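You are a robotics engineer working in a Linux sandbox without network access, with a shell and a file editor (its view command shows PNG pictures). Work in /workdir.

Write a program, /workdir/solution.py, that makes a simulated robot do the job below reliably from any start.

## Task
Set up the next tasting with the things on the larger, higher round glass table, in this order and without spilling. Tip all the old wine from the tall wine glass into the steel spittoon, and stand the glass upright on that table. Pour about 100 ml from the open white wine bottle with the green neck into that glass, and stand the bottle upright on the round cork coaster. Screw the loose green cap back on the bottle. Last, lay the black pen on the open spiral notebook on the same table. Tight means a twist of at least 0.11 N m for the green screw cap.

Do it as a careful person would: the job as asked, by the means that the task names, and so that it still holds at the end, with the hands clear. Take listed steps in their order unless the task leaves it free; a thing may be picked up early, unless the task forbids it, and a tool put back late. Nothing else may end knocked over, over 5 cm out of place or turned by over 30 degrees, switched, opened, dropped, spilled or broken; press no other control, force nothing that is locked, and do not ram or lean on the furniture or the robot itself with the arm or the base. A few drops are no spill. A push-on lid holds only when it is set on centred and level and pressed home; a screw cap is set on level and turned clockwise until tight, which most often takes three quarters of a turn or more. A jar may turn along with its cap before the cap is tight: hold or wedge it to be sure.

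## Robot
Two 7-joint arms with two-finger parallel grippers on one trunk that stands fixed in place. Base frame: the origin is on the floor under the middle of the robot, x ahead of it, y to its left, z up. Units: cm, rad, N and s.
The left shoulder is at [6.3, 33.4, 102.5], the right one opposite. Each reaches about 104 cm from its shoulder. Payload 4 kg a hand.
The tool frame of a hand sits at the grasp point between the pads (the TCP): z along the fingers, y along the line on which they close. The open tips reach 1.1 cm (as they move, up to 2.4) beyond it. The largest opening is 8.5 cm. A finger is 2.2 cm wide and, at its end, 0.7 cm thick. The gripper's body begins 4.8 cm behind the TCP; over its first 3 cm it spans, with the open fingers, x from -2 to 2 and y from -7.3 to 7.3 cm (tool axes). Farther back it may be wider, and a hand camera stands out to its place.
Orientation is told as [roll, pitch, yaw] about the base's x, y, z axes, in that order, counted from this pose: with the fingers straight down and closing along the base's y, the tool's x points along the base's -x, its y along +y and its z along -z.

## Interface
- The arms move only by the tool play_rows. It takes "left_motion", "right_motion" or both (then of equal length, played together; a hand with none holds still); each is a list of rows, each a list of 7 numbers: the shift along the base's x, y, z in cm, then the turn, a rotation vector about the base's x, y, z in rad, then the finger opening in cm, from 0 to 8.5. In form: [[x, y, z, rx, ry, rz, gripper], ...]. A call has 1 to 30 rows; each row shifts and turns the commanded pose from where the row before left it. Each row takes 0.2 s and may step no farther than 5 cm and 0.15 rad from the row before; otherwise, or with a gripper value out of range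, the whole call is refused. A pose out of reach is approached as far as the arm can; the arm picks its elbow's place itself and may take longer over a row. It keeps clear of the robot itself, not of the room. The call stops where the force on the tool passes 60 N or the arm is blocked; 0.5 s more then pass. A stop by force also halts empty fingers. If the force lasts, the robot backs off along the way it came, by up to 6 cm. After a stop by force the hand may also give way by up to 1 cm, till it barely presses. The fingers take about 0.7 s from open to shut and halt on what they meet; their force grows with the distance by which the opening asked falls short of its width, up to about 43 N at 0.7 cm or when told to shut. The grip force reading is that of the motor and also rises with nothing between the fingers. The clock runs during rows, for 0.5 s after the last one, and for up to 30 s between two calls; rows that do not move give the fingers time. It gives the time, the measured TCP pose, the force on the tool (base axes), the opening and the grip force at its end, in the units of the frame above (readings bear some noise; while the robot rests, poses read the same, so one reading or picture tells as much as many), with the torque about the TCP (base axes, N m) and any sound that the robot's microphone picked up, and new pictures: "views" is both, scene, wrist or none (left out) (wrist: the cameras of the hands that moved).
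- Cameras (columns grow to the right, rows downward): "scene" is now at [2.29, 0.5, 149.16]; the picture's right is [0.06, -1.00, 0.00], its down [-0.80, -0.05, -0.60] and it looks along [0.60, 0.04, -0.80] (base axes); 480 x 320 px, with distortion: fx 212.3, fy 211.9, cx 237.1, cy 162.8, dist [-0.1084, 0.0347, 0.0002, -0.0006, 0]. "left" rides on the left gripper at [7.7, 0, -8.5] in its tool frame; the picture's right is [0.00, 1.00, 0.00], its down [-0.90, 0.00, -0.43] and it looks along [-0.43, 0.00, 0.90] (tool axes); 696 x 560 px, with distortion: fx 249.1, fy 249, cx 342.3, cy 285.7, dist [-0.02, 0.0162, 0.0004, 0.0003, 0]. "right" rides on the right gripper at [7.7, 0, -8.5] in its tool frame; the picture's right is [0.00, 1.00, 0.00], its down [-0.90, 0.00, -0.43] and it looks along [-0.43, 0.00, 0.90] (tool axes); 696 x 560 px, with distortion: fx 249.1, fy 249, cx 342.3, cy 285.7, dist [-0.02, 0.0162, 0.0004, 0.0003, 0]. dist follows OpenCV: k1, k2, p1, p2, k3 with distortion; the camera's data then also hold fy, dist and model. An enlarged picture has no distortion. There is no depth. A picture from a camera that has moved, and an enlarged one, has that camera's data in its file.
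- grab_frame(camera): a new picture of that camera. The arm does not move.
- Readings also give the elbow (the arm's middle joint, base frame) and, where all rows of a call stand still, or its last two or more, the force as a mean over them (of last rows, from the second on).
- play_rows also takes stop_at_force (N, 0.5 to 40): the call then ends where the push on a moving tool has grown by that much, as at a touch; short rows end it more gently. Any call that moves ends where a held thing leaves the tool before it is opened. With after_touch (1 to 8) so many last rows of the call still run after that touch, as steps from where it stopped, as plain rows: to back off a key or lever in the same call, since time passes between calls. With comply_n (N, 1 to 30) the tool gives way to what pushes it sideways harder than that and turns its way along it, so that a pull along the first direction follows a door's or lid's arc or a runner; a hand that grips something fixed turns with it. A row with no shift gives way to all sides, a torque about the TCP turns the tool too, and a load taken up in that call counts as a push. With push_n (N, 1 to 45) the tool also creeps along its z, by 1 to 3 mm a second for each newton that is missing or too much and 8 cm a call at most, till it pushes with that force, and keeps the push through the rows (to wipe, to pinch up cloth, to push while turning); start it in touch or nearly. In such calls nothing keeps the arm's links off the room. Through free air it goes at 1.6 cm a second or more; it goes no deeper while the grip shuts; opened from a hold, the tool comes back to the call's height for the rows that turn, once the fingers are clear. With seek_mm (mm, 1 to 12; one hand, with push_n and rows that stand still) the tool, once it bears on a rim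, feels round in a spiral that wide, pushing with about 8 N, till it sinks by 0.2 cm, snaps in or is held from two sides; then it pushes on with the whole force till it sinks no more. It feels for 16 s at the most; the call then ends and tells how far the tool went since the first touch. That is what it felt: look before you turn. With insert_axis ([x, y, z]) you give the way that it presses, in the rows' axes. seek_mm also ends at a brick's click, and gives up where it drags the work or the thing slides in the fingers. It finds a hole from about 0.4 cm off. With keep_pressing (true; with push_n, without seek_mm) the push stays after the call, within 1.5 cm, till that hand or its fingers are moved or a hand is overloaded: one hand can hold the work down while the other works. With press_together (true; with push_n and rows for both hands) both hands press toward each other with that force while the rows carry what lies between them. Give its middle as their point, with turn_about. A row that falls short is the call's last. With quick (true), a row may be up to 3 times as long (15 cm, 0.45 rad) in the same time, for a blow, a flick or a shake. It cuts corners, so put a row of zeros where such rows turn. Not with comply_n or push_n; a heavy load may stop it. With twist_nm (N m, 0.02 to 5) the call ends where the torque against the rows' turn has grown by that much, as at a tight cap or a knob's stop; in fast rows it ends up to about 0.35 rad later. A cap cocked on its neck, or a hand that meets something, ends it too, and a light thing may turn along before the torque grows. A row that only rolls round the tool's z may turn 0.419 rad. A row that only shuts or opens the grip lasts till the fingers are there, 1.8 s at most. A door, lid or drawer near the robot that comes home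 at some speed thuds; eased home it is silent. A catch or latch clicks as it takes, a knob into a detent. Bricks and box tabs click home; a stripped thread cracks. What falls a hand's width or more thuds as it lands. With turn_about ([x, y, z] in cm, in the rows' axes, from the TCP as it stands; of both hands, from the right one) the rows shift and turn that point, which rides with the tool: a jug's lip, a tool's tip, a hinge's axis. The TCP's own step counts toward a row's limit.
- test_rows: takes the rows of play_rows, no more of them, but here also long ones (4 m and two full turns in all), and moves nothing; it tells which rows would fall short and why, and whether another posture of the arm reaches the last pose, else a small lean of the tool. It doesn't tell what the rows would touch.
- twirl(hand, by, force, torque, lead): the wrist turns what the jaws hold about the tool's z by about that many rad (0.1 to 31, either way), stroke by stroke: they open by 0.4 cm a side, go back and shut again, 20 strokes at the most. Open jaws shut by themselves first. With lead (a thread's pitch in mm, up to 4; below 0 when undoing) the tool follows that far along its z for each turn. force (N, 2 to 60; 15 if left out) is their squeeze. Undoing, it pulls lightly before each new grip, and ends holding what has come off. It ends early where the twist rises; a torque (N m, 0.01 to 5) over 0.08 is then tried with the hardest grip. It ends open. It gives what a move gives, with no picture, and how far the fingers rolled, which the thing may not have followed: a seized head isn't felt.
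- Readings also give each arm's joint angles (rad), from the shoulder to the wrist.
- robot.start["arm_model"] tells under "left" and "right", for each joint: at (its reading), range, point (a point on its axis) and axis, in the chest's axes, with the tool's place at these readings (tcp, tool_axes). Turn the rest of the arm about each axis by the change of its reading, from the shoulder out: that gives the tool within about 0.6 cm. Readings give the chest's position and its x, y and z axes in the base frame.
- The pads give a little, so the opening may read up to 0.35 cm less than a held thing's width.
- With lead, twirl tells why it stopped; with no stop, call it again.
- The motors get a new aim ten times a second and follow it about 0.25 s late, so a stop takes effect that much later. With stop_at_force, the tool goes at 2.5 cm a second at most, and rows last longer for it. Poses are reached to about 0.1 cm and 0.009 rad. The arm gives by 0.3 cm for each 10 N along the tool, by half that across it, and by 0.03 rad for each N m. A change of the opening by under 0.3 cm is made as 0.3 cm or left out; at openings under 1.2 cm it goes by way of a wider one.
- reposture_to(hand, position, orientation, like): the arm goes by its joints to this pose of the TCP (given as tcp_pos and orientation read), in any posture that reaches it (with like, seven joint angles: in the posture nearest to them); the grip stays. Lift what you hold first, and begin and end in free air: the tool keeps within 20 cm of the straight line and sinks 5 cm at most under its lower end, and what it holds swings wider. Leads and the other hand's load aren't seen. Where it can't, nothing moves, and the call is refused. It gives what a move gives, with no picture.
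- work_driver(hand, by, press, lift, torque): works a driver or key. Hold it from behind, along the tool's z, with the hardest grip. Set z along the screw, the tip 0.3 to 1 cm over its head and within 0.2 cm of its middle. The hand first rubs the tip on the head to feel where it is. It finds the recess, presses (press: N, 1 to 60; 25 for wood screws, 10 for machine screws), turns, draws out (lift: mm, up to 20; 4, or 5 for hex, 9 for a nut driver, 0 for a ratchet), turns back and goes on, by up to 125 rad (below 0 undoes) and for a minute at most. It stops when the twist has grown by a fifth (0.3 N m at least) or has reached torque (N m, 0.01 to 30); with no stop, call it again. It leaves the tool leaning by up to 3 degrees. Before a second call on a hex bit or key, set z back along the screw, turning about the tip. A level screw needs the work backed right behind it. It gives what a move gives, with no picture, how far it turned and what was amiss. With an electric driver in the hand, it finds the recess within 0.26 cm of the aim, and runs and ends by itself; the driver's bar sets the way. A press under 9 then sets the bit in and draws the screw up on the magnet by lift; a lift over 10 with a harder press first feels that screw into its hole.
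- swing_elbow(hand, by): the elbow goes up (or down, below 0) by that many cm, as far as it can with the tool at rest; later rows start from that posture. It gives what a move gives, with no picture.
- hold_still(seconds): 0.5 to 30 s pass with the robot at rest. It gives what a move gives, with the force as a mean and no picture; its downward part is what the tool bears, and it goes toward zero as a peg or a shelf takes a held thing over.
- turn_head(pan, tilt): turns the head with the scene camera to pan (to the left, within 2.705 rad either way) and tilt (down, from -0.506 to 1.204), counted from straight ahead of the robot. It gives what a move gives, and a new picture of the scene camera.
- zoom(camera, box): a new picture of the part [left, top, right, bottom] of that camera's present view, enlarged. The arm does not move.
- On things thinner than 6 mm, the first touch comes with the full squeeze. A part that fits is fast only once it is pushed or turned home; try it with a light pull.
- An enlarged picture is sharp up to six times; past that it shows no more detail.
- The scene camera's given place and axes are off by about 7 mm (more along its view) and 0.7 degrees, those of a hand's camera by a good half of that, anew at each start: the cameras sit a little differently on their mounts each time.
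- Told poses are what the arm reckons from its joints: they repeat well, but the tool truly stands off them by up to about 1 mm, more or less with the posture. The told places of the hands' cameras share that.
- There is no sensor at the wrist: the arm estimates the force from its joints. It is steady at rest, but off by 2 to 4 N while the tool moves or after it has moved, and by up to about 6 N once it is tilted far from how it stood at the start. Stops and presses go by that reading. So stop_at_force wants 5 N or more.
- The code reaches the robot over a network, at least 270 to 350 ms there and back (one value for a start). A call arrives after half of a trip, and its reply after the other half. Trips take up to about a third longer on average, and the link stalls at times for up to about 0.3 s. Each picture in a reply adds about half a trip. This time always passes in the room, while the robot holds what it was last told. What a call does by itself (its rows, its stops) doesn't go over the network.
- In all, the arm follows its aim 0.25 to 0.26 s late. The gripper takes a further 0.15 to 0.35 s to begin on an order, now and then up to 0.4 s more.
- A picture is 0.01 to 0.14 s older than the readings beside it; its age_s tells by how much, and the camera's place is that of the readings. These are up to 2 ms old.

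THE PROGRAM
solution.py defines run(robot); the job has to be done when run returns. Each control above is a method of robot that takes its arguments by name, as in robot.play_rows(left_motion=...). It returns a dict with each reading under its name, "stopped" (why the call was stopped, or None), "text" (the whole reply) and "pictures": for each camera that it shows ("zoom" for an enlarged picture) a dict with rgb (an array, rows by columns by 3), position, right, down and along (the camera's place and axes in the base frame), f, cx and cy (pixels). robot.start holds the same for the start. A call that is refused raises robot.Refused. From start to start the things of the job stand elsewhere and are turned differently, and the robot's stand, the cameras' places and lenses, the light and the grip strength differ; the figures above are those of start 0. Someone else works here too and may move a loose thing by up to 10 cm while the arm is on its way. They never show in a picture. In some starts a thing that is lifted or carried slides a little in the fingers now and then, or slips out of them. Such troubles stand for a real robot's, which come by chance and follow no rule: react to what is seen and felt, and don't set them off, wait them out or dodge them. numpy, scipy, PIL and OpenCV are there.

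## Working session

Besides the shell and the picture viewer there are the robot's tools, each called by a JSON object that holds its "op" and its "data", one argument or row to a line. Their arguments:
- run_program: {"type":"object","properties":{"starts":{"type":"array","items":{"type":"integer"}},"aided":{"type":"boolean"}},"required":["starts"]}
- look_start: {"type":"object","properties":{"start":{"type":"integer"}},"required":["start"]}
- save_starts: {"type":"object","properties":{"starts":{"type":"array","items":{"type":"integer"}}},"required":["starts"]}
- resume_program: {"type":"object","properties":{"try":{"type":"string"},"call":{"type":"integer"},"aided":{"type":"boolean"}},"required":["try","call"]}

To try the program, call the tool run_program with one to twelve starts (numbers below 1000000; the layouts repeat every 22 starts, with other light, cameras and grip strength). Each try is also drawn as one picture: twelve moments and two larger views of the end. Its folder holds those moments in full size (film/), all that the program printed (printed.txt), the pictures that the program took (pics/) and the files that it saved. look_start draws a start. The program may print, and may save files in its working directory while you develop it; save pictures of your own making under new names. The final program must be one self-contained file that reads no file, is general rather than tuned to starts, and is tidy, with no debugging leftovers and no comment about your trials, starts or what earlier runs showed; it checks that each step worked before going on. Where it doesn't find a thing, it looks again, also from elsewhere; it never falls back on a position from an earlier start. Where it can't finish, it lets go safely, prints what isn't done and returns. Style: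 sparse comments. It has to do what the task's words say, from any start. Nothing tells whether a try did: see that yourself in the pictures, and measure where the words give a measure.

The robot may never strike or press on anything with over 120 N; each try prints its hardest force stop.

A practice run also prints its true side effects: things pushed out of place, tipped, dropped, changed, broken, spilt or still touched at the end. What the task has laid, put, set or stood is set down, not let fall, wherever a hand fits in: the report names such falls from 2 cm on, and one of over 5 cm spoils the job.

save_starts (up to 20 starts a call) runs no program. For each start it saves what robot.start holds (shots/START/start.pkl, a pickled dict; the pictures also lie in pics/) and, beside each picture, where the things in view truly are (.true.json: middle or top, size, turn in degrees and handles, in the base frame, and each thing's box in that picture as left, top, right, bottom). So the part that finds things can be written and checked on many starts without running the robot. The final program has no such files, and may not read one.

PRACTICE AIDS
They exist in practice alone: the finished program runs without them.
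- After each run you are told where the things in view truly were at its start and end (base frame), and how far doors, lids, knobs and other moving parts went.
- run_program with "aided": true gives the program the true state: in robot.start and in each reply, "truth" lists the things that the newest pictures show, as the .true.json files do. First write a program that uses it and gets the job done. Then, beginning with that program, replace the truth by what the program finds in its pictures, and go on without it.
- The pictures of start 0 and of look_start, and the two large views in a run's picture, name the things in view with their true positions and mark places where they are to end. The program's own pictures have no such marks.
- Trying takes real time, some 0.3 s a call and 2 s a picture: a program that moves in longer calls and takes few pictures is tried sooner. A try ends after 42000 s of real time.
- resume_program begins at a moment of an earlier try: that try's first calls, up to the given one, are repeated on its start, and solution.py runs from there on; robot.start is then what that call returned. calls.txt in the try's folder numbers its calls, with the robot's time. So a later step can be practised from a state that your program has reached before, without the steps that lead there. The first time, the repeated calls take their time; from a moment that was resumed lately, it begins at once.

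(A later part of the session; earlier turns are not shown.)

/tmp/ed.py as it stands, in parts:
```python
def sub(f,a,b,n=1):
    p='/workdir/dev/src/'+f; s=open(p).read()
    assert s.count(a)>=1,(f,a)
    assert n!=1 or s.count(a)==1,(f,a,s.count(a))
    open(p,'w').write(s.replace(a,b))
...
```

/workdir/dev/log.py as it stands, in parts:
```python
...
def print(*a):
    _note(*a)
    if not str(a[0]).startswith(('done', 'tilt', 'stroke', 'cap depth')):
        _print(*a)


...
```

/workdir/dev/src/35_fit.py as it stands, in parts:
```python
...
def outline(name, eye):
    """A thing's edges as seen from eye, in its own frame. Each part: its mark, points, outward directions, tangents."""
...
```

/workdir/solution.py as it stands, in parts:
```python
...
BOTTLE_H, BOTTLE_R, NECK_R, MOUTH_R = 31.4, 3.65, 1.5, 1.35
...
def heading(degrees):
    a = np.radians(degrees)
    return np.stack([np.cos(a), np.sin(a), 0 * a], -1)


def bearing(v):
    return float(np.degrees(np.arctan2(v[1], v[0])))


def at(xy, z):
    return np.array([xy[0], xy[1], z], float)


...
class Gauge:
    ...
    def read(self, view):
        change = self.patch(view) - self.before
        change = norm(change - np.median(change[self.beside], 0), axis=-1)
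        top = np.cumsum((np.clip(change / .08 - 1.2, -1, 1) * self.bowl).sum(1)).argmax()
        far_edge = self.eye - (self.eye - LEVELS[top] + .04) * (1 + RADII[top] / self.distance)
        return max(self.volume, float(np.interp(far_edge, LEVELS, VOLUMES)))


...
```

View /workdir/dev/v/a.png

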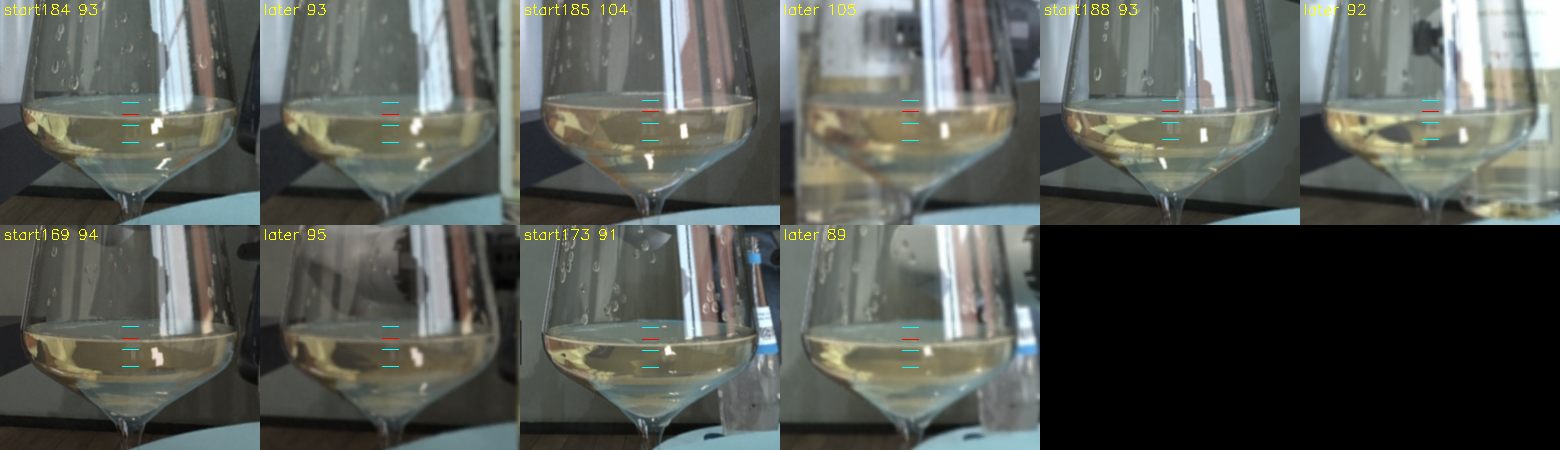

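View /workdir/dev/v/b.png

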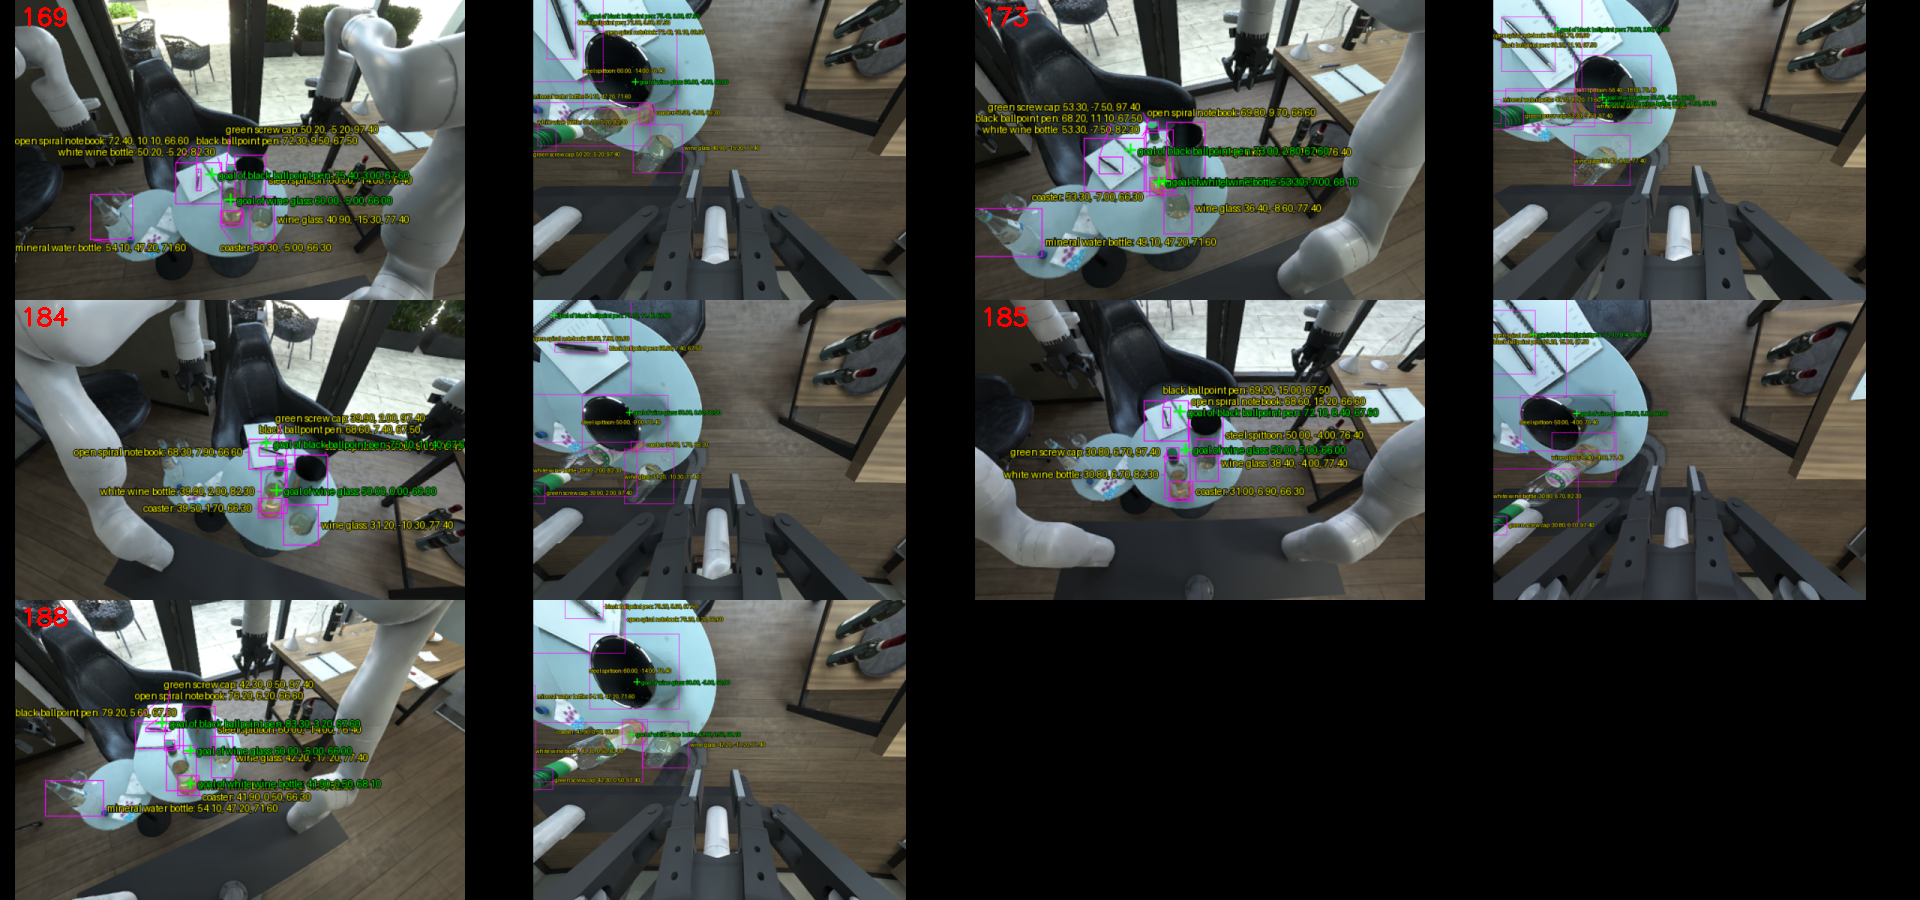

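```bash
cd /workdir; ls; cmp solution.py dev/solution_033.py && echo same; wc solution.py; cat dev/src/35_fit.py
```

```text
dev
pics
runs
shots
solution.py
start0
same
  2043  12287 101746 solution.py
# ---------------------------------------------------------------- finding things

# What marks a thing out, as a function of its tint; each is about 1 on the thing and 0 or less on the table.
def green(t):
    return (t[..., 1] - np.maximum(t[..., 0], t[..., 2])) / .3


def orange(t):
    return np.minimum((t[..., 0] - t[..., 2]) / .7, (t[..., 0] - t[..., 1]) / .35)


def bright(t):
    return t[..., :2].mean(-1) / .2


def dark(t):
    return -t.mean(-1) / 1.2


def black(t):
    return np.clip(dark(t) * 2.5 - 1.9, 0, 1)


def thin(t):
    return cv2.morphologyEx(dark(t), cv2.MORPH_TOPHAT, cv2.getStructuringElement(cv2.MORPH_ELLIPSE, (9, 9))) * 2.5


def outline(name, eye):
    """A thing's edges as seen from eye, in its own frame. Each part: its mark, points, outward directions, tangents."""
    def ring(mark, r, z, n, side=0):
        """A level circle, or only its near (1) or far (-1) part, where it bounds a wall."""
        out = heading(np.arange(n) * 360 / n)
        out = out[side * (out @ eye - r) >= 0]
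        return mark, r * out + z * UP, out - side * UP / 2, np.cross(UP, out)

    def walls(mark, r0, z0, r1, z1, n):
        r, z = np.tile(np.linspace((r0, z0), (r1, z1), n), (2, 1)).T
        slope = (r1 - r0) / (z1 - z0)
        cosine = (r - slope * (z - eye[2])) / np.hypot(*eye[:2])
        out = heading(bearing(eye) + np.repeat([-1, 1], n) * np.degrees(np.arccos(cosine.clip(-1, 1))))
        keep = abs(cosine) < .9
        return mark, (r[:, None] * out + z[:, None] * UP)[keep], out[keep], (slope * out + UP)[keep]

    def line(mark, a, b, out, n):
        return mark, np.linspace(a, b, n), np.tile(out, (n, 1)), np.tile(b - a, (n, 1))

    if name == 'fingers':
        edges = [(bright, (1.1, 4.42, -2.4), (1.1, 4.42, .3), (0, -1, 0)),
                 (bright, (1.1, 4.93, -2.4), (1.1, 4.93, -.6), (0, 1, 0)),
                 (None, (1.1, 4.55, -2.67), (1.1, 4.85, -2.67), -UP),
                 (None, (-1.08, 4.25, -2.2), (-1.08, 4.25, .3), (-1, 0, 0)),
                 (None, (-.5, 4.25, 1.05), (.5, 4.25, 1.05), UP)]
        return [line(mark, *np.multiply(points, (1, side, 1)), 8) for mark, *points in edges for side in (-1, 1)]
    if name == 'table':
        return [ring(bright, TABLE_R, 0, 90, -1), ring(bright, TABLE_R, -.4, 90, 1)]
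    if name == 'coaster':
        return [ring(orange, COASTER_R - .04, COASTER_H, 40)]
    if name == 'cap':
        return [ring(green, CAP_R - .06, CAP_H - .05, 20, -1), ring(green, CAP_R - .06, 0, 20, 1),
                walls(green, CAP_R, .3, CAP_R, CAP_H - .3, 4)]
    if name == 'bottle' and np.hypot(*eye[:2]) < 11 and eye[2] > BOTTLE_H:
        return [ring(green, NECK_R, SLEEVE[0], 60, 1), ring(lambda t: -green(t), MOUTH_R, SLEEVE[1], 60, 1)]
    if name == 'bottle':
        return [ring(green, NECK_R, SLEEVE[0], 24, 1), walls(green, NECK_R, SLEEVE[0] + .4, NECK_R, SLEEVE[1] - .4, 12),
                walls(None, BOTTLE_R, 2, BOTTLE_R, 19, 10)]
    if name == 'spittoon':
        return [ring(black, 5.92, SPITTOON_H, 48, -1), ring(black, 5.98, SPITTOON_H + .1, 48, 1),
                ring(None, SPITTOON_FOOT_R, 0, 30, 1), walls(None, 5.53, 1, 6.09, 7.5, 8),
                walls(None, 6.14, 8.5, 6.28, 19, 8)]
    if name == 'glass':
        from_above = eye[2] - 12 > np.hypot(*eye[:2]) / 2
        belly = ring(None, 4.2, 12.35, 24, 1) if from_above else walls(None, 1.3, 9.76, 3.5, 11.29, 12)
        return [ring(None, FOOT_R, .15, 36), ring(None, RIM_R - .04, GLASS_H, 20), belly,
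                walls(None, 4.11, 14, 2.85, GLASS_H - .6, 12), walls(None, .32, 2.5, .32, 7.5, 8)]
    if name == 'pen':
        side, half = unit(np.cross([1, 0, 0], eye - PEN_R * UP)), np.array([.35 * PEN_LENGTH, 0, 0])
        return [line(dark, PEN_R * (UP + out) - half, PEN_R * (UP + out) + half, out, 14) for out in (-side, side)]
    corners = np.array([(1, 1, 2), (-1, 1, 2), (-1, -1, 2), (1, -1, 2)]) * (*BOOK_SIZE, PAGE_H) / 2
    return [line(bright, .95 * a + .05 * b, .05 * a + .95 * b, (a + b) * (1, 1, 0), 14)
            for a, b in zip(corners, np.roll(corners, -1, 0))]


class Sighting:
    """How strong an edge one view shows at each offset across a thing's outline."""

    def __init__(self, view, name, place, reach, cylinders):
        self.view, self.name = view, name
        marks, *parts = zip(*outline(name, carry(inv(place), view.position)))
        part = np.repeat(np.arange(len(marks)), [len(p) for p in parts[0]])
        points, outward, tangents = (np.vstack(p) @ place[:3, :3].T for p in parts)
        points += place[:3, 3]
        normals = unit(np.cross(tangents, points - view.position))
        normals *= np.sign((normals * outward).sum(1, keepdims=True))
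        self.pixel = view.pixel_size(points.mean(0))
        self.step = max(self.pixel / 2, .02)
        n = int(np.ceil(reach / self.step))
        self.offsets = np.arange(-n, n + 1) * self.step
        across = np.arange(-n - 4, n + 5)[:, None] * self.step
        colours, inside = view.sample(points[:, None] + normals[:, None] * across)
        strength = norm(colours[:, 2:-6] - colours[:, 6:-2], axis=-1) / norm(view.table_colour) / .03
        for i, mark in enumerate(marks):
            if mark:
                marked = mark(view.tint(colours[part == i]))
                strength[part == i] *= np.clip((marked[:, :-8] - marked[:, 8:]) * 4 - .6, 0, 1) / 2
        seen = inside[:, n + 4] & ~view.hidden(points, cylinders)
        self.points, self.normals, self.strength = points[seen], normals[seen], (strength * inside[:, 4:-4])[seen]
        self.part = part[seen]

    def edges(self):
        """The offset of the best edge at each point, and whether there is one."""
        rows = np.arange(len(self.points))
        nearness = 1 - .5 * (self.offsets / self.offsets[-1]) ** 2
        k = (np.sqrt(self.strength) * nearness).argmax(1).clip(1, len(self.offsets) - 2)
        before, peak, after = (self.strength[rows, k + i] for i in (-1, 0, 1))
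        fine = (before - after) / np.minimum(before - 2 * peak + after, -1e-6) / 2
        return self.offsets[k] + fine.clip(-1, 1) * self.step, (peak > 1) & (abs(fine) < 1)

    def agreement(self, shifts):
        """How much edge lies on the outline after each of the shifts."""
        k = np.rint((shifts @ self.normals.T - self.offsets[0]) / self.step).astype(int).clip(0, len(self.offsets) - 1)
        return (self.strength / (1 + self.strength))[np.arange(len(self.points)), k].sum(1)


def adjust(sightings, places, priors, mounts=None, frame=None):
    """One robust least-squares step that moves the places, and the cameras' mounts if given, onto the edges seen.

    priors gives for each thing its expected place and how far it may be off: three shifts and three turns,
    in that frame if one is given.
    """
    frames = {name: pose(places[name][:3, 3]) if frame is None else frame for name in priors}
    errors = {s.view: (s.view.drift, DRIFT[s.view.camera]) for s in sightings if s.name in priors}
    errors.update({name: (mount, MOUNT_ERROR[name]) for name, mount in (mounts or {}).items()})
    keys = [*priors, *errors]
    column = {key: slice(6 * i, 6 * i + 6) for i, key in enumerate(keys)}
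    spread, known = np.zeros(6 * len(keys)), np.zeros(6 * len(keys))
    for name, (expected, freedom) in priors.items():
        back = inv(frames[name]) @ expected @ inv(places[name]) @ frames[name]
        spread[column[name]], known[column[name]] = freedom, np.concatenate(difference(np.eye(4), back))
    for key, (error, size) in errors.items():
        spread[column[key]], known[column[key]] = size, -error
    blocks, offsets = [], []
    for s in sightings:
        offset, found = s.edges()
        points, normals = s.points[found], s.normals[found]
        block = np.zeros((len(points), len(spread)))
        for key in {s.name, s.view, s.view.camera} & {*keys}:
            sign, m = (1, frames[key]) if key in priors else (-1, pose(s.view.position, s.view.told_axes.T))
            block[:, column[key]] = sign * np.hstack([normals @ m[:3, :3],
                                                      np.cross(points - m[:3, 3], normals) @ m[:3, :3]])
        noise = np.hypot(EDGE_ERROR.get(s.name, .04), s.pixel / 2)
        blocks.append(block * spread / noise)
        offsets.append(offset[found] / noise)
    a, b = np.vstack(blocks), np.concatenate(offsets)
    prior = known / np.maximum(spread, 1e-9) * (spread > 0)
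    step = np.zeros(len(spread))
    for softness in (8, 4, 2, 1.5, 1, 1, 1):
        weights = .3 / (1 + ((b - a @ step) / softness) ** 2)
        step = np.linalg.solve((a.T * weights) @ a + np.eye(len(step)), (a.T * weights) @ b + prior)
    step *= spread
    for name in priors:
        shift, spin = np.split(step[column[name]], 2)
        places[name] = frames[name] @ pose(shift, spun(spin)) @ inv(frames[name]) @ places[name]
    for key, (error, _) in errors.items():
        error += step[column[key]]


class Chart:
    """A square map of a level plane, on which the views vote for where a thing is."""

    def __init__(self, centre, half, z, cell=.4):
        self.cell, steps = cell, np.arange(-half, half, cell)
        self.points = np.stack(np.broadcast_arrays(centre[0] + steps[:, None], centre[1] + steps, z), -1)
        self.radius = np.hypot(steps[:, None], steps)

    def distance(self, x, y):
        return norm(self.points[..., :2] - (x, y), axis=-1)

    def stencil(self, half, yaw=0.):
        """Coordinates along and across yaw, for a kernel."""
        n = int(half / self.cell)
        x, y = np.mgrid[-n:n + 1, -n:n + 1] * self.cell
        c, s, _ = heading(yaw)
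        return c * x + s * y, c * y - s * x

    def layers(self, views, cylinders):
        for view in views:
            colours, inside = view.sample(self.points, self.cell / 2)
            if inside.any():
                yield view.tint(colours), inside & ~view.hidden(self.points, cylinders)

    def evidence(self, views, mark, cylinders=()):
        """From -1 to 1 for each view that sees a cell, summed; and the number of those views."""
        votes, count = np.zeros((2, *self.radius.shape))
        for tint, seen in self.layers(views, cylinders):
            votes += seen * np.clip(2 * mark(tint) - 1, -1, 1)
            count += seen
        return votes, count

    @staticmethod
    def mean(votes, kernel):
        return cv2.filter2D(votes, -1, kernel / kernel.sum(), borderType=cv2.BORDER_CONSTANT)

    def blob(self, votes, inner, outer):
        return self.mean(votes, inner) - self.mean(votes, outer & ~inner) / 2

    def disc(self, votes, radius, margin):
        r = np.hypot(*self.stencil(radius + margin))
        return self.blob(votes, r < radius, r < radius + margin)

    def circle(self, views, radius, cylinders, contrast):
        """How well edges of any kind line up on a circle round each cell."""
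        x, y = self.stencil(radius + 1)
        band = np.exp(-((np.hypot(x, y) - radius) / self.cell / 1.2) ** 2)
        kernel = band / band.sum() * np.exp(-2j * np.arctan2(y, x))
        field = np.zeros(self.radius.shape, complex)
        for tint, seen in self.layers(views, cylinders):
            dx, dy = np.gradient(tint, axis=(0, 1))
            squared = ((dx + 1j * dy) ** 2).sum(-1)
            field += seen * squared / (abs(squared) + contrast ** 2)
        real, imaginary = (cv2.filter2D(part(field).copy(), -1, part(kernel).copy()) for part in (np.real, np.imag))
        return real - imaginary

    def peaks(self, scores, yaws=(0,), count=3):
        """The best places on a stack of score maps, one map for each yaw."""
        best, found = np.max(scores, 0), []
        for _ in range(count):
            cell = np.unravel_index(best.argmax(), best.shape)
            found.append(pose(at(self.points[cell], TABLE_Z), turn(UP, yaws[np.argmax([s[cell] for s in scores])])))
            best = np.where(norm(self.points - self.points[cell], axis=-1) < 2, -np.inf, best)
        return found
```

```bash
cd /workdir; cat dev/build.sh; cat dev/ed.py; grep -n "NECK_R\b.*=\|MOUTH_R.*=\|^def at\|^def heading\|^def bearing" -A2 solution.py | head -40; grep -n "def find" -A60 solution.py | head -130
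```

```text
#!/bin/bash
# usage: build.sh [extra files appended]
cd /workdir; python3 - "$@" <<'P'
import glob,sys
parts=[open(f).read().strip('\n') for f in sorted(glob.glob('dev/src/*.py'))]
parts=[('\n\n\n'.join(parts)).replace('\n\n\n    def ','\n\n    def ')]
open('dev/sol.py','w').write('\n\n\n'.join(parts)+'\n')
parts+=[open(f).read().strip('\n') for f in sys.argv[1:]]
open('solution.py','w').write('\n\n\n'.join(parts)+'\n')
P
def sub(f,a,b,n=1):
    p='/workdir/dev/src/'+f; s=open(p).read()
    assert s.count(a)>=1,(f,a)
    assert n!=1 or s.count(a)==1,(f,a,s.count(a))
    open(p,'w').write(s.replace(a,b))
def between(f,a,b,new):
    p='/workdir/dev/src/'+f; s=open(p).read()
    i=s.index(a); j=s.index(b,i+1) if b else len(s)
    open(p,'w').write(s[:i]+new+s[j:])
23:BOTTLE_H, BOTTLE_R, NECK_R, MOUTH_R = 31.4, 3.65, 1.5, 1.35
24-SLEEVE = (26.5, 30.1)
25-SPITTOON_H, SPITTOON_R, SPITTOON_FOOT_R = 20.8, 6.15, 5.4
--
88:def heading(degrees):
89-    a = np.radians(degrees)
90-    return np.stack([np.cos(a), np.sin(a), 0 * a], -1)
--
93:def bearing(v):
94-    return float(np.degrees(np.arctan2(v[1], v[0])))
95-
--
97:def at(xy, z):
98-    return np.array([xy[0], xy[1], z], float)
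99-
768:    def find_fingers(self):
769-        """Shifts the hands' cameras to where the pale side of each finger lies between darker parts."""
770-        shifts = np.mgrid[-12:13, -12:13, -20:21].reshape(3, -1).T * .08
771-        pairs = [((4.55, z), (4.33, z)) for z in (-2.5, -1.5, -.5, .3)] + [((4.8, z), (5.1, z)) for z in (-2.5, -1.2)]
772-        pairs += [((y, -2.5), (y, -2.95)) for y in (4.55, 4.7, 4.85)]
773-        points = np.array([(1.1, side * y, z) for pair in pairs for side in (-1, 1) for y, z in pair])
774-        for name, view in self.own.items():
775-            tool = self.start_poses[name]
776-            light = np.log(view.sample(carry(tool, points + shifts[:, None]))[0].mean(-1) + 12)
777-            contrast = np.minimum(light[:, ::2] - light[:, 1::2], .3).sum(1) - .1 * norm(shifts, axis=1) ** 2
778-            self.mounts[name][:3] = -view.told_axes @ tool[:3, :3] @ shifts[contrast.argmax()]
779-
780-    def view(self, picture, camera, subject=None):
781-        return View(picture, camera, self.mounts[camera], np.vstack([arm.balls(subject) for arm in self.arms.values()]))
782-
783-    def on_tool(self, camera):
784-        """The pose of a hand's camera in its tool frame."""
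785-        view = self.wide[camera]
786-        return inv(self.start_poses[camera]) @ pose(view.told_position, view.told_axes.T)
787-
788-    def motion(self, camera):
789-        """How a camera has moved since the start."""
790-        return self.arms[camera].pose @ inv(self.start_poses[camera]) if camera in HANDS else np.eye(4)
791-
792-    def eye(self, camera):
793-        return carry(self.motion(camera), self.wide[camera].position)
794-
795-    def in_sight(self, camera, points, cylinders, subject=None):
796-        wide = self.wide[camera]
797-        uv = wide.project(carry(inv(self.motion(camera)), points))
798-        blockers = np.vstack([arm.balls(subject) for arm in self.arms.values()])
799-        return ((uv > 0) & (uv < wide.rgb.shape[1::-1])).all(1) & ~hidden(self.eye(camera), points, blockers, cylinders)
800-
801-    def look(self, camera, points, subject=None):
802-        """A picture enlarged on the points, or None if they are outside the camera's field."""
803-        wide, points = self.wide[camera], carry(inv(self.motion(camera)), points)
804-        size = np.array(wide.rgb.shape[1::-1])
805-        uv = wide.project(points)
806-        low, high = np.clip(uv.min(0), 0, size), np.clip(uv.max(0), 0, size)
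807-        if (high - low).min() < 3:
808-            return None
809-        half = size / 2 * np.clip(((high - low) / size).max(), 1 / 6, 1)
810-        middle = np.clip((low + high) / 2, half, size - half)
811-        box = [int(round(v)) for v in (*(middle - half), *(middle + half))]
812-        if half[0] > .42 * size[0]:
813-            return self.view(self.link('grab_frame', camera=camera)['pictures'][camera], camera, subject)
814-        return self.view(self.link('zoom', camera=camera, box=box)['pictures']['zoom'], camera, subject)
815-
816-
817-def around(xy, radius, bottom, top):
818-    """Points on a cylinder, to aim a camera at."""
819-    rim = radius * heading(np.arange(0, 360, 30))
820-    return np.vstack([at(xy, bottom) + rim, at(xy, top) + rim])
821-
822-
823-# ---------------------------------------------------------------- finding things
824-
825-# What marks a thing out, as a function of its tint; each is about 1 on the thing and 0 or less on the table.
826-def green(t):
827-    return (t[..., 1] - np.maximum(t[..., 0], t[..., 2])) / .3
828-
--
1105:    def find_table(self, views):
1106-        chart = Chart((57, 0), 55, TABLE_Z, .7)
1107-        self.places['table'] = chart.peaks([chart.circle(views, TABLE_R, (), .2)])[0]
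1108-        self.fit(['table'], [self.expose(view) for view in views], (3, 1.5))
1109-
1110-    def candidates(self, name, views):
1111-        """The places on the table that look most like the thing."""
1112-        table, tall = self.spot('table'), self.cylinders([name])
1113-        height = {'bottle': np.mean(SLEEVE), 'spittoon': SPITTOON_H, 'cap': 1.2}.get(name, .6)
1114-        half, overhang = (TABLE_R + 16, 3) if name == 'notebook' else (TABLE_R + 5, -1)
1115-        chart = Chart(table, half, TABLE_Z + height, .25 if name in ('pen', 'glass') else .4)
1116-        beyond = 99. * (chart.radius > TABLE_R + overhang)
1117-        if name == 'glass':
1118-            rings = ((.15, FOOT_R), (12.5, 4.2), (GLASS_H, RIM_R))
1119-            score = sum(Chart(table, half, TABLE_Z + z, chart.cell).circle(views, r, tall, .02) for z, r in rings)
1120-            for x, y, r, _, _ in tall:
1121-                beyond[chart.distance(x, y) < r + 2.5] = 99
1122-            return chart.peaks([score - beyond], count=4)
1123-        if name == 'notebook':
1124-            yaws = np.arange(0, 180, 5)
1125-            return chart.peaks(self.notebook_scores(chart, views, yaws) - beyond, yaws, 1)
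1126-        if name == 'pen':
1127-            yaws = np.arange(0, 180, 4)
1128-            return chart.peaks(self.pen_scores(chart, views, yaws) - beyond, yaws)
1129-        mark, radius = {'bottle': (green, NECK_R), 'spittoon': (black, 5.9), 'coaster': (orange, COASTER_R),
1130-                        'cap': (green, CAP_R)}[name]
1131-        return chart.peaks([chart.disc(chart.evidence(views, mark, tall)[0], radius, 2) - beyond])
1132-
1133-    def notebook_scores(self, chart, views, yaws):
1134-        found = (chart.evidence(views, mark, self.cylinders()) for mark in (bright, lambda t: -t.mean(-1) * 4))
1135-        (pages, spine), scores = (votes / (count + .5) for votes, count in found), []
1136-        for yaw in yaws:
1137-            x, y = np.abs(chart.stencil(22, yaw))
1138-            edge = np.maximum(x - BOOK_SIZE[0] / 2, y - BOOK_SIZE[1] / 2)
1139-            scores.append(chart.blob(pages, edge < 0, edge < 2.5)
1140-                          + chart.blob(spine, (x < .5) & (edge < 0), (x < 3) & (edge < 0)) / 3)
1141-        return np.array(scores)
1142-
1143-    def pen_scores(self, chart, views, yaws):
1144-        votes, count = chart.evidence(views, thin, self.cylinders())
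1145-        usable = chart.radius < TABLE_R - .3
1146-        for x, y, r, _, _ in self.cylinders((), ('cap', 'coaster')):
1147-            usable &= chart.distance(x, y) > r + .5
1148-        if 'notebook' in self.places:
1149-            x, y, _ = np.abs(carry(inv(self.places['notebook']), chart.points)).transpose(2, 0, 1)
1150-            edge = np.maximum(x - BOOK_SIZE[0] / 2, y - BOOK_SIZE[1] / 2)
1151-            usable = usable & (edge > 1.2) | (edge < -.6) & (x > 1.3)
1152-        votes, scores = votes / (count + .5), []
1153-        votes = np.where(usable, np.maximum(votes, votes / 2), -.1)
1154-        for yaw in yaws:
1155-            x, y = np.abs(chart.stencil(9, yaw))
1156-            bar, flanks = (x < 6) & (y < .4), (x < 6) & (y > .9) & (y < 1.6)
1157-            scores.append(chart.mean(votes, bar) - chart.mean(np.maximum(votes, 0), flanks))
1158-        return np.array(scores)
1159-
1160-    def sightings(self, name, views, reach):
1161-        return [Sighting(view, name, self.places[name], reach, self.cylinders([name])) for view in views]
1162-
1163-    def fit(self, names, views, reaches=(.6, .35, .3), calibrate=False):
1164-        priors = {name: (self.places[name], FREEDOM.get(name, (3, 3, 0, 0, 0, 0))) for name in names}
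1165-        for reach in reaches:
--
1193:    def find(self, name, views):
1194-        """Searches the whole table for a thing; if that fails its old place is kept."""
1195-        old, rated = self.places.get(name), []
1196-        rival = 0 if old is None else self.support(name, views)[0] + .08 * (name not in self.lost)
1197-        for place in self.candidates(name, views):
1198-            rise = self.underlay(place[:3, 3]) if name in ('bottle', 'glass', 'cap', 'pen') else 0
```

```bash
cd /workdir; ls runs | tail -12; cat runs/034_start173/printed.txt | tail -30
```

```text
032_start168
033_start157
033_start176
033_start178
033_start180
033_start181
033_start182
034_start169
034_start173
034_start184
034_start185
034_start188
solution.py:916: RuntimeWarning: Mean of empty slice.
  self.pixel = view.pixel_size(points.mean(0))
numpy/_core/_methods.py:136: RuntimeWarning: invalid value encountered in divide
  ret = um.true_divide(
Setback: cannot convert float NaN to integer.
The tasting is set up, with about 92 ml in the glass.
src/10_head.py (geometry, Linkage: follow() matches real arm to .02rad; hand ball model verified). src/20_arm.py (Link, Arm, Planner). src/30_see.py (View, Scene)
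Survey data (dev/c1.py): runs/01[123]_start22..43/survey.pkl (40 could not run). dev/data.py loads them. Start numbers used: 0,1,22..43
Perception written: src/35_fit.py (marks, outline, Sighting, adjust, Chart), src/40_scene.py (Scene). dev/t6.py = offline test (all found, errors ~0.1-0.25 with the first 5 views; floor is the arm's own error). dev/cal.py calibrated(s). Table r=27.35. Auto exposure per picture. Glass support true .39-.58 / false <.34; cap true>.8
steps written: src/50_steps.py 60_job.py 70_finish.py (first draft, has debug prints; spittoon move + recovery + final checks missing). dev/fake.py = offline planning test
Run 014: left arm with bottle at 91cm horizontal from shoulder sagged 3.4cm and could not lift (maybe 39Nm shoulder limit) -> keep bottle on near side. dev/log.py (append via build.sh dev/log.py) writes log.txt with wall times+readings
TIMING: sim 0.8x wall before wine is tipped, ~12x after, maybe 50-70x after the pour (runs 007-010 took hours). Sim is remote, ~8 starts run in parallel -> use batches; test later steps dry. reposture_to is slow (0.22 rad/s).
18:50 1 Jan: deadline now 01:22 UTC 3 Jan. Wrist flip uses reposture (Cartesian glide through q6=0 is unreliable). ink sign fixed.
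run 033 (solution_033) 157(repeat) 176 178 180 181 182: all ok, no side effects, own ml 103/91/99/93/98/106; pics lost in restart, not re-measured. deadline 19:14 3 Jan
run 034 (solution_033) 184 185 188 169 173: all ok (97/106/92/97/92 own); 185 glass slid; 173 NaN setback (empty outline). tally 11 on this version, last ten all new starts
```

```bash
cd /workdir; sed -n 1160,1260p solution.py; sed -n 1975,2043p solution.py
```

```text
    def sightings(self, name, views, reach):
        return [Sighting(view, name, self.places[name], reach, self.cylinders([name])) for view in views]

    def fit(self, names, views, reaches=(.6, .35, .3), calibrate=False):
        priors = {name: (self.places[name], FREEDOM.get(name, (3, 3, 0, 0, 0, 0))) for name in names}
        for reach in reaches:
            sightings = [s for name in names for s in self.sightings(name, views, reach)]
            if calibrate:
                adjust(sightings + self.cameras.fingers(.25), self.places, priors, self.cameras.mounts)
            else:
                adjust(sightings, self.places, priors)

    def settle(self, name, views, reach=1.5):
        """Slides a thing onto the edges near its place, and returns its support there."""
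        for view in views:
            view.drift[:] = 0
        if name in ('pen', 'notebook', 'spittoon'):
            self.fit([name], views, (reach, reach))
        else:
            shifts = Chart((0, 0), reach, 0, .1).points.reshape(-1, 3)
            score = sum(s.agreement(shifts) for s in self.sightings(name, views, 1.5 * reach))
            self.places[name] = shifted(self.places[name], shifts[np.argmax(score - .3 * norm(shifts, axis=1))])
        self.fit([name], views, (.7, .4, .3))
        return self.support(name, views)

    def support(self, name, views):
        """The share of a thing's outline that shows as edges, and how many of its points are in view."""
        hits = []
        for s in self.sightings(name, views, .8):
            offsets, found = s.edges()
            hits += list(found & (abs(offsets) < max(2 * EDGE_ERROR.get(name, .07), s.pixel)))
        return float(np.mean(hits)) if hits else 0., len(hits)

    def find(self, name, views):
        """Searches the whole table for a thing; if that fails its old place is kept."""
        old, rated = self.places.get(name), []
        rival = 0 if old is None else self.support(name, views)[0] + .08 * (name not in self.lost)
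        for place in self.candidates(name, views):
            rise = self.underlay(place[:3, 3]) if name in ('bottle', 'glass', 'cap', 'pen') else 0
            self.places[name] = shifted(place, rise * UP)
            share, count = self.settle(name, views)
            if share >= SUPPORT[name] and count >= 10 and (share > rival or apart(self.spot(name), old[:2, 3]) < 2):
                rated.append((share, self.places[name]))
        del self.places[name]
        if rated or old is not None:
            self.places[name] = max(rated[:1 if name != 'glass' else None], key=lambda r: r[0])[1] if rated else old
        if rated and name == 'notebook' and self.ink(views) < 0:
            self.places[name] = rolled(self.places[name], 180)
        (self.lost.discard if rated else self.lost.add)(name)
        return bool(rated)

    def confirm(self, name, views, unless_within=0.):
        """Whether the views show a thing at about its place, which is then made exact; None if they cannot tell."""
        old = self.places[name]
        share, count = self.settle(name, views, 1.2)
        seen = share >= SUPPORT[name] and count >= 10
        if not seen or norm(self.spot(name) - old[:3, 3]) < unless_within:
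            self.places[name] = old
        return seen or (False if count >= 20 else None)

    def look(self, cameras, points, subject=None):
        views = (self.cameras.look(camera, points, subject) for camera in cameras)
        return [self.expose(view) for view in views if view]

    def overview(self):
        return self.look(CAMERAS, around(self.spot('table'), TABLE_R + 2, TABLE_Z, TABLE_Z + SPITTOON_H))

    def close_up(self, name, cameras, margin=2.5):
        """Enlarged views of a thing, from those cameras that have some of it in sight."""
        place, views = self.places[name], []
        for camera in cameras:
            parts = outline(name, carry(inv(place), self.cameras.eye(camera)))
            points = carry(place, np.vstack([part[1] for part in parts]))
            if self.cameras.in_sight(camera, points, self.cylinders([name]), name).sum() >= 10:
                padded = np.vstack([points + margin * s * e for s in (-1, 1) for e in np.eye(3)])
                views += self.look([camera], padded, name)
        return views

    def watch(self):
        """Looks whether anything has been moved, finds it anew, and returns the names of such things."""
        views, before = self.overview(), {name: self.spot(name) for name in SUPPORT if name in self.places}
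        for name in before:
            seen = self.confirm(name, views, .6)
            if (seen is False or name in self.lost) and not self.find(name, views) and seen:
                self.lost.discard(name)
        return [name for name, spot in before.items() if apart(spot, self.spot(name)) > 2]

    def inspect(self, name, cameras):
        """Takes a thing's exact place from close by."""
        views = self.close_up(name, cameras)
        if not (views and self.confirm(name, views)):
            self.lost.add(name)
            raise Trouble(f'the {name} is not where it was')
        return views

    def in_hand(self, arm, cameras=CAMERAS, unless_within=0.):
        """Measures how the held thing sits in the fingers. Returns whether it was seen."""
        name, expected = arm.held, arm.pose @ arm.grip
        self.places[name], (freedom, slides, pivots), rated = expected, PLAY[name], []
        views = self.close_up(name, cameras, 2.5 - min(slides) / 2)
        for slide, pivot in product(slides, pivots):
        if not self.pen_on_pad():
            raise Trouble('the pen does not lie on the page')
        if arm is self.left:
            self.planner.retreat(arm)

    def withdraw(self):
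        for arm in self.arms.values():
            if not arm.held:
                self.planner.retreat(arm)

    def look_over(self):
        """With the hands away, makes sure that what was put in place is still there."""
        self.withdraw()
        self.scene.watch()
        if self.left.held == 'bottle' or not self.bottle_on_coaster():
            self.stand_bottle()
        if self.holder('pen') or not self.pen_on_pad():
            self.lay_pen()
        self.withdraw()

    def leave_off(self):
        for arm in self.arms.values():
            if arm.held == 'spittoon':
                self.move_spittoon(self.straying)
            elif arm.held:
                self.put_down(arm)

    def steps(self):
        return [(self.survey, 'finding the things'),
                (self.clear_coaster, 'making room on the coaster'),
                (self.empty_glass, 'tipping the old wine into the spittoon'),
                (self.stand_glass, 'standing the glass on the table'),
                (self.pour, 'pouring 100 ml'),
                (self.stand_bottle, 'standing the bottle on the coaster'),
                (self.set_cap_on, 'setting the cap on the bottle'),
                (self.screw_cap, 'screwing the cap tight'),
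                (self.lay_pen, 'laying the pen on the notebook'),
                (self.return_spittoon, 'seeing that the spittoon is in its place'),
                (self.look_over, 'looking it all over with the hands away')]

    def attempt(self, step, times=8):
        """Returns what went wrong last, or None once the step has worked."""
        reason = None
        for _ in range(times):
            try:
                for arm in self.arms.values():
                    self.check_grip(arm)
                    if reason and arm.held in ('bottle', 'glass'):
                        self.scene.in_hand(arm, CAMERAS, 1)
                return step()
            except (Trouble, LookupError, ValueError) as trouble:
                print(f'Setback: {trouble}.')
                reason = trouble
            except GiveUp as trouble:
                return trouble
        return reason


def run(robot):
    job = Tasting(robot)
    steps = job.steps()
    for i, (step, _) in enumerate(steps):
        reason = job.attempt(step)
        if reason:
            print(f'Stopped because {reason}. Not done: {"; ".join(words for _, words in steps[i:])}.')
            if 'table' in job.scene.places and (job.attempt(job.leave_off, 2) or job.attempt(job.withdraw, 1)):
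                print('The hands could not be brought clear.')
            return
    print(f'The tasting is set up, with about {job.poured:.0f} ml in the glass.')
```

```bash
cd /workdir/dev; cat > g23.py <<'E'
import sys, importlib.util, numpy as np, warnings
warnings.simplefilter('ignore')
def load(p):
    s=importlib.util.spec_from_file_location('m',p); m=importlib.util.module_from_spec(s); s.loader.exec_module(m); return m
old,new=load('solution_033.py'),load('../solution.py')
rng=np.random.default_rng(0)
for name in 'table coaster cap bottle spittoon glass pen notebook'.split():
    empty={'old':0,'new':0}; differ=0; far_differ=0; nan=0
    for i in range(4000):
        r=rng.choice([rng.uniform(0,2),rng.uniform(0,10),rng.uniform(0,80)]) if i else 0.
        eye=new.at(r*new.heading(rng.uniform(0,360)),rng.uniform(2,80))
        o={}
        for k,m in (('old',old),('new',new)):
            o[k]=np.vstack([p[1] for p in m.outline(name,eye.copy())])
            empty[k]+=len(o[k])==0
        nan+=not np.isfinite(o['new']).all()
        d=o['old'].shape!=o['new'].shape or not np.array_equal(o['old'],o['new'])
        differ+=d; far_differ+=d and r>1.6
    print(name,empty,'differ',differ,'differ beyond 1.6 cm',far_differ,'nan',nan)
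E
python3 - <<'E'
from ed import sub
sub('35_fit.py',"""    if name == 'bottle' and np.hypot(*eye[:2]) < 11 and eye[2] > BOTTLE_H:
""","""    if name == 'bottle' and np.hypot(*eye[:2]) < NECK_R + .1:
        eye = at((NECK_R + .1) * heading(bearing(eye)), eye[2])  # from straight above, the neck has no near side
    if name == 'bottle' and np.hypot(*eye[:2]) < 11 and eye[2] > BOTTLE_H:
""")
E
./build.sh; diff solution_033.py ../solution.py; python3 g23.py; awk 'length>120' ../solution.py | wc -l
```

```text
882a883,884
>     if name == 'bottle' and np.hypot(*eye[:2]) < NECK_R + .1:
>         eye = at((NECK_R + .1) * heading(bearing(eye)), eye[2])  # from straight above, the neck has no near side
table {'old': 0, 'new': 0} differ 0 differ beyond 1.6 cm 0 nan 0
coaster {'old': 0, 'new': 0} differ 0 differ beyond 1.6 cm 0 nan 0
cap {'old': 0, 'new': 0} differ 0 differ beyond 1.6 cm 0 nan 0
bottle {'old': 1137, 'new': 0} differ 1279 differ beyond 1.6 cm 0 nan 0
spittoon {'old': 0, 'new': 0} differ 0 differ beyond 1.6 cm 0 nan 0
glass {'old': 0, 'new': 0} differ 0 differ beyond 1.6 cm 0 nan 0
pen {'old': 0, 'new': 0} differ 0 differ beyond 1.6 cm 0 nan 0
notebook {'old': 0, 'new': 0} differ 0 differ beyond 1.6 cm 0 nan 0
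0
```

```bash
cd /workdir; cp solution.py dev/solution_035.py; python3 -c "import ast;ast.parse(open('solution.py').read())"; grep -n "open(\|pickle\|truth\|imwrite\|import " solution.py | head -20
```

```text
5:from collections import namedtuple
6:from itertools import product
8:import cv2
9:import numpy as np
10:from numpy.linalg import inv, norm
11:from scipy.spatial.transform import Rotation
```

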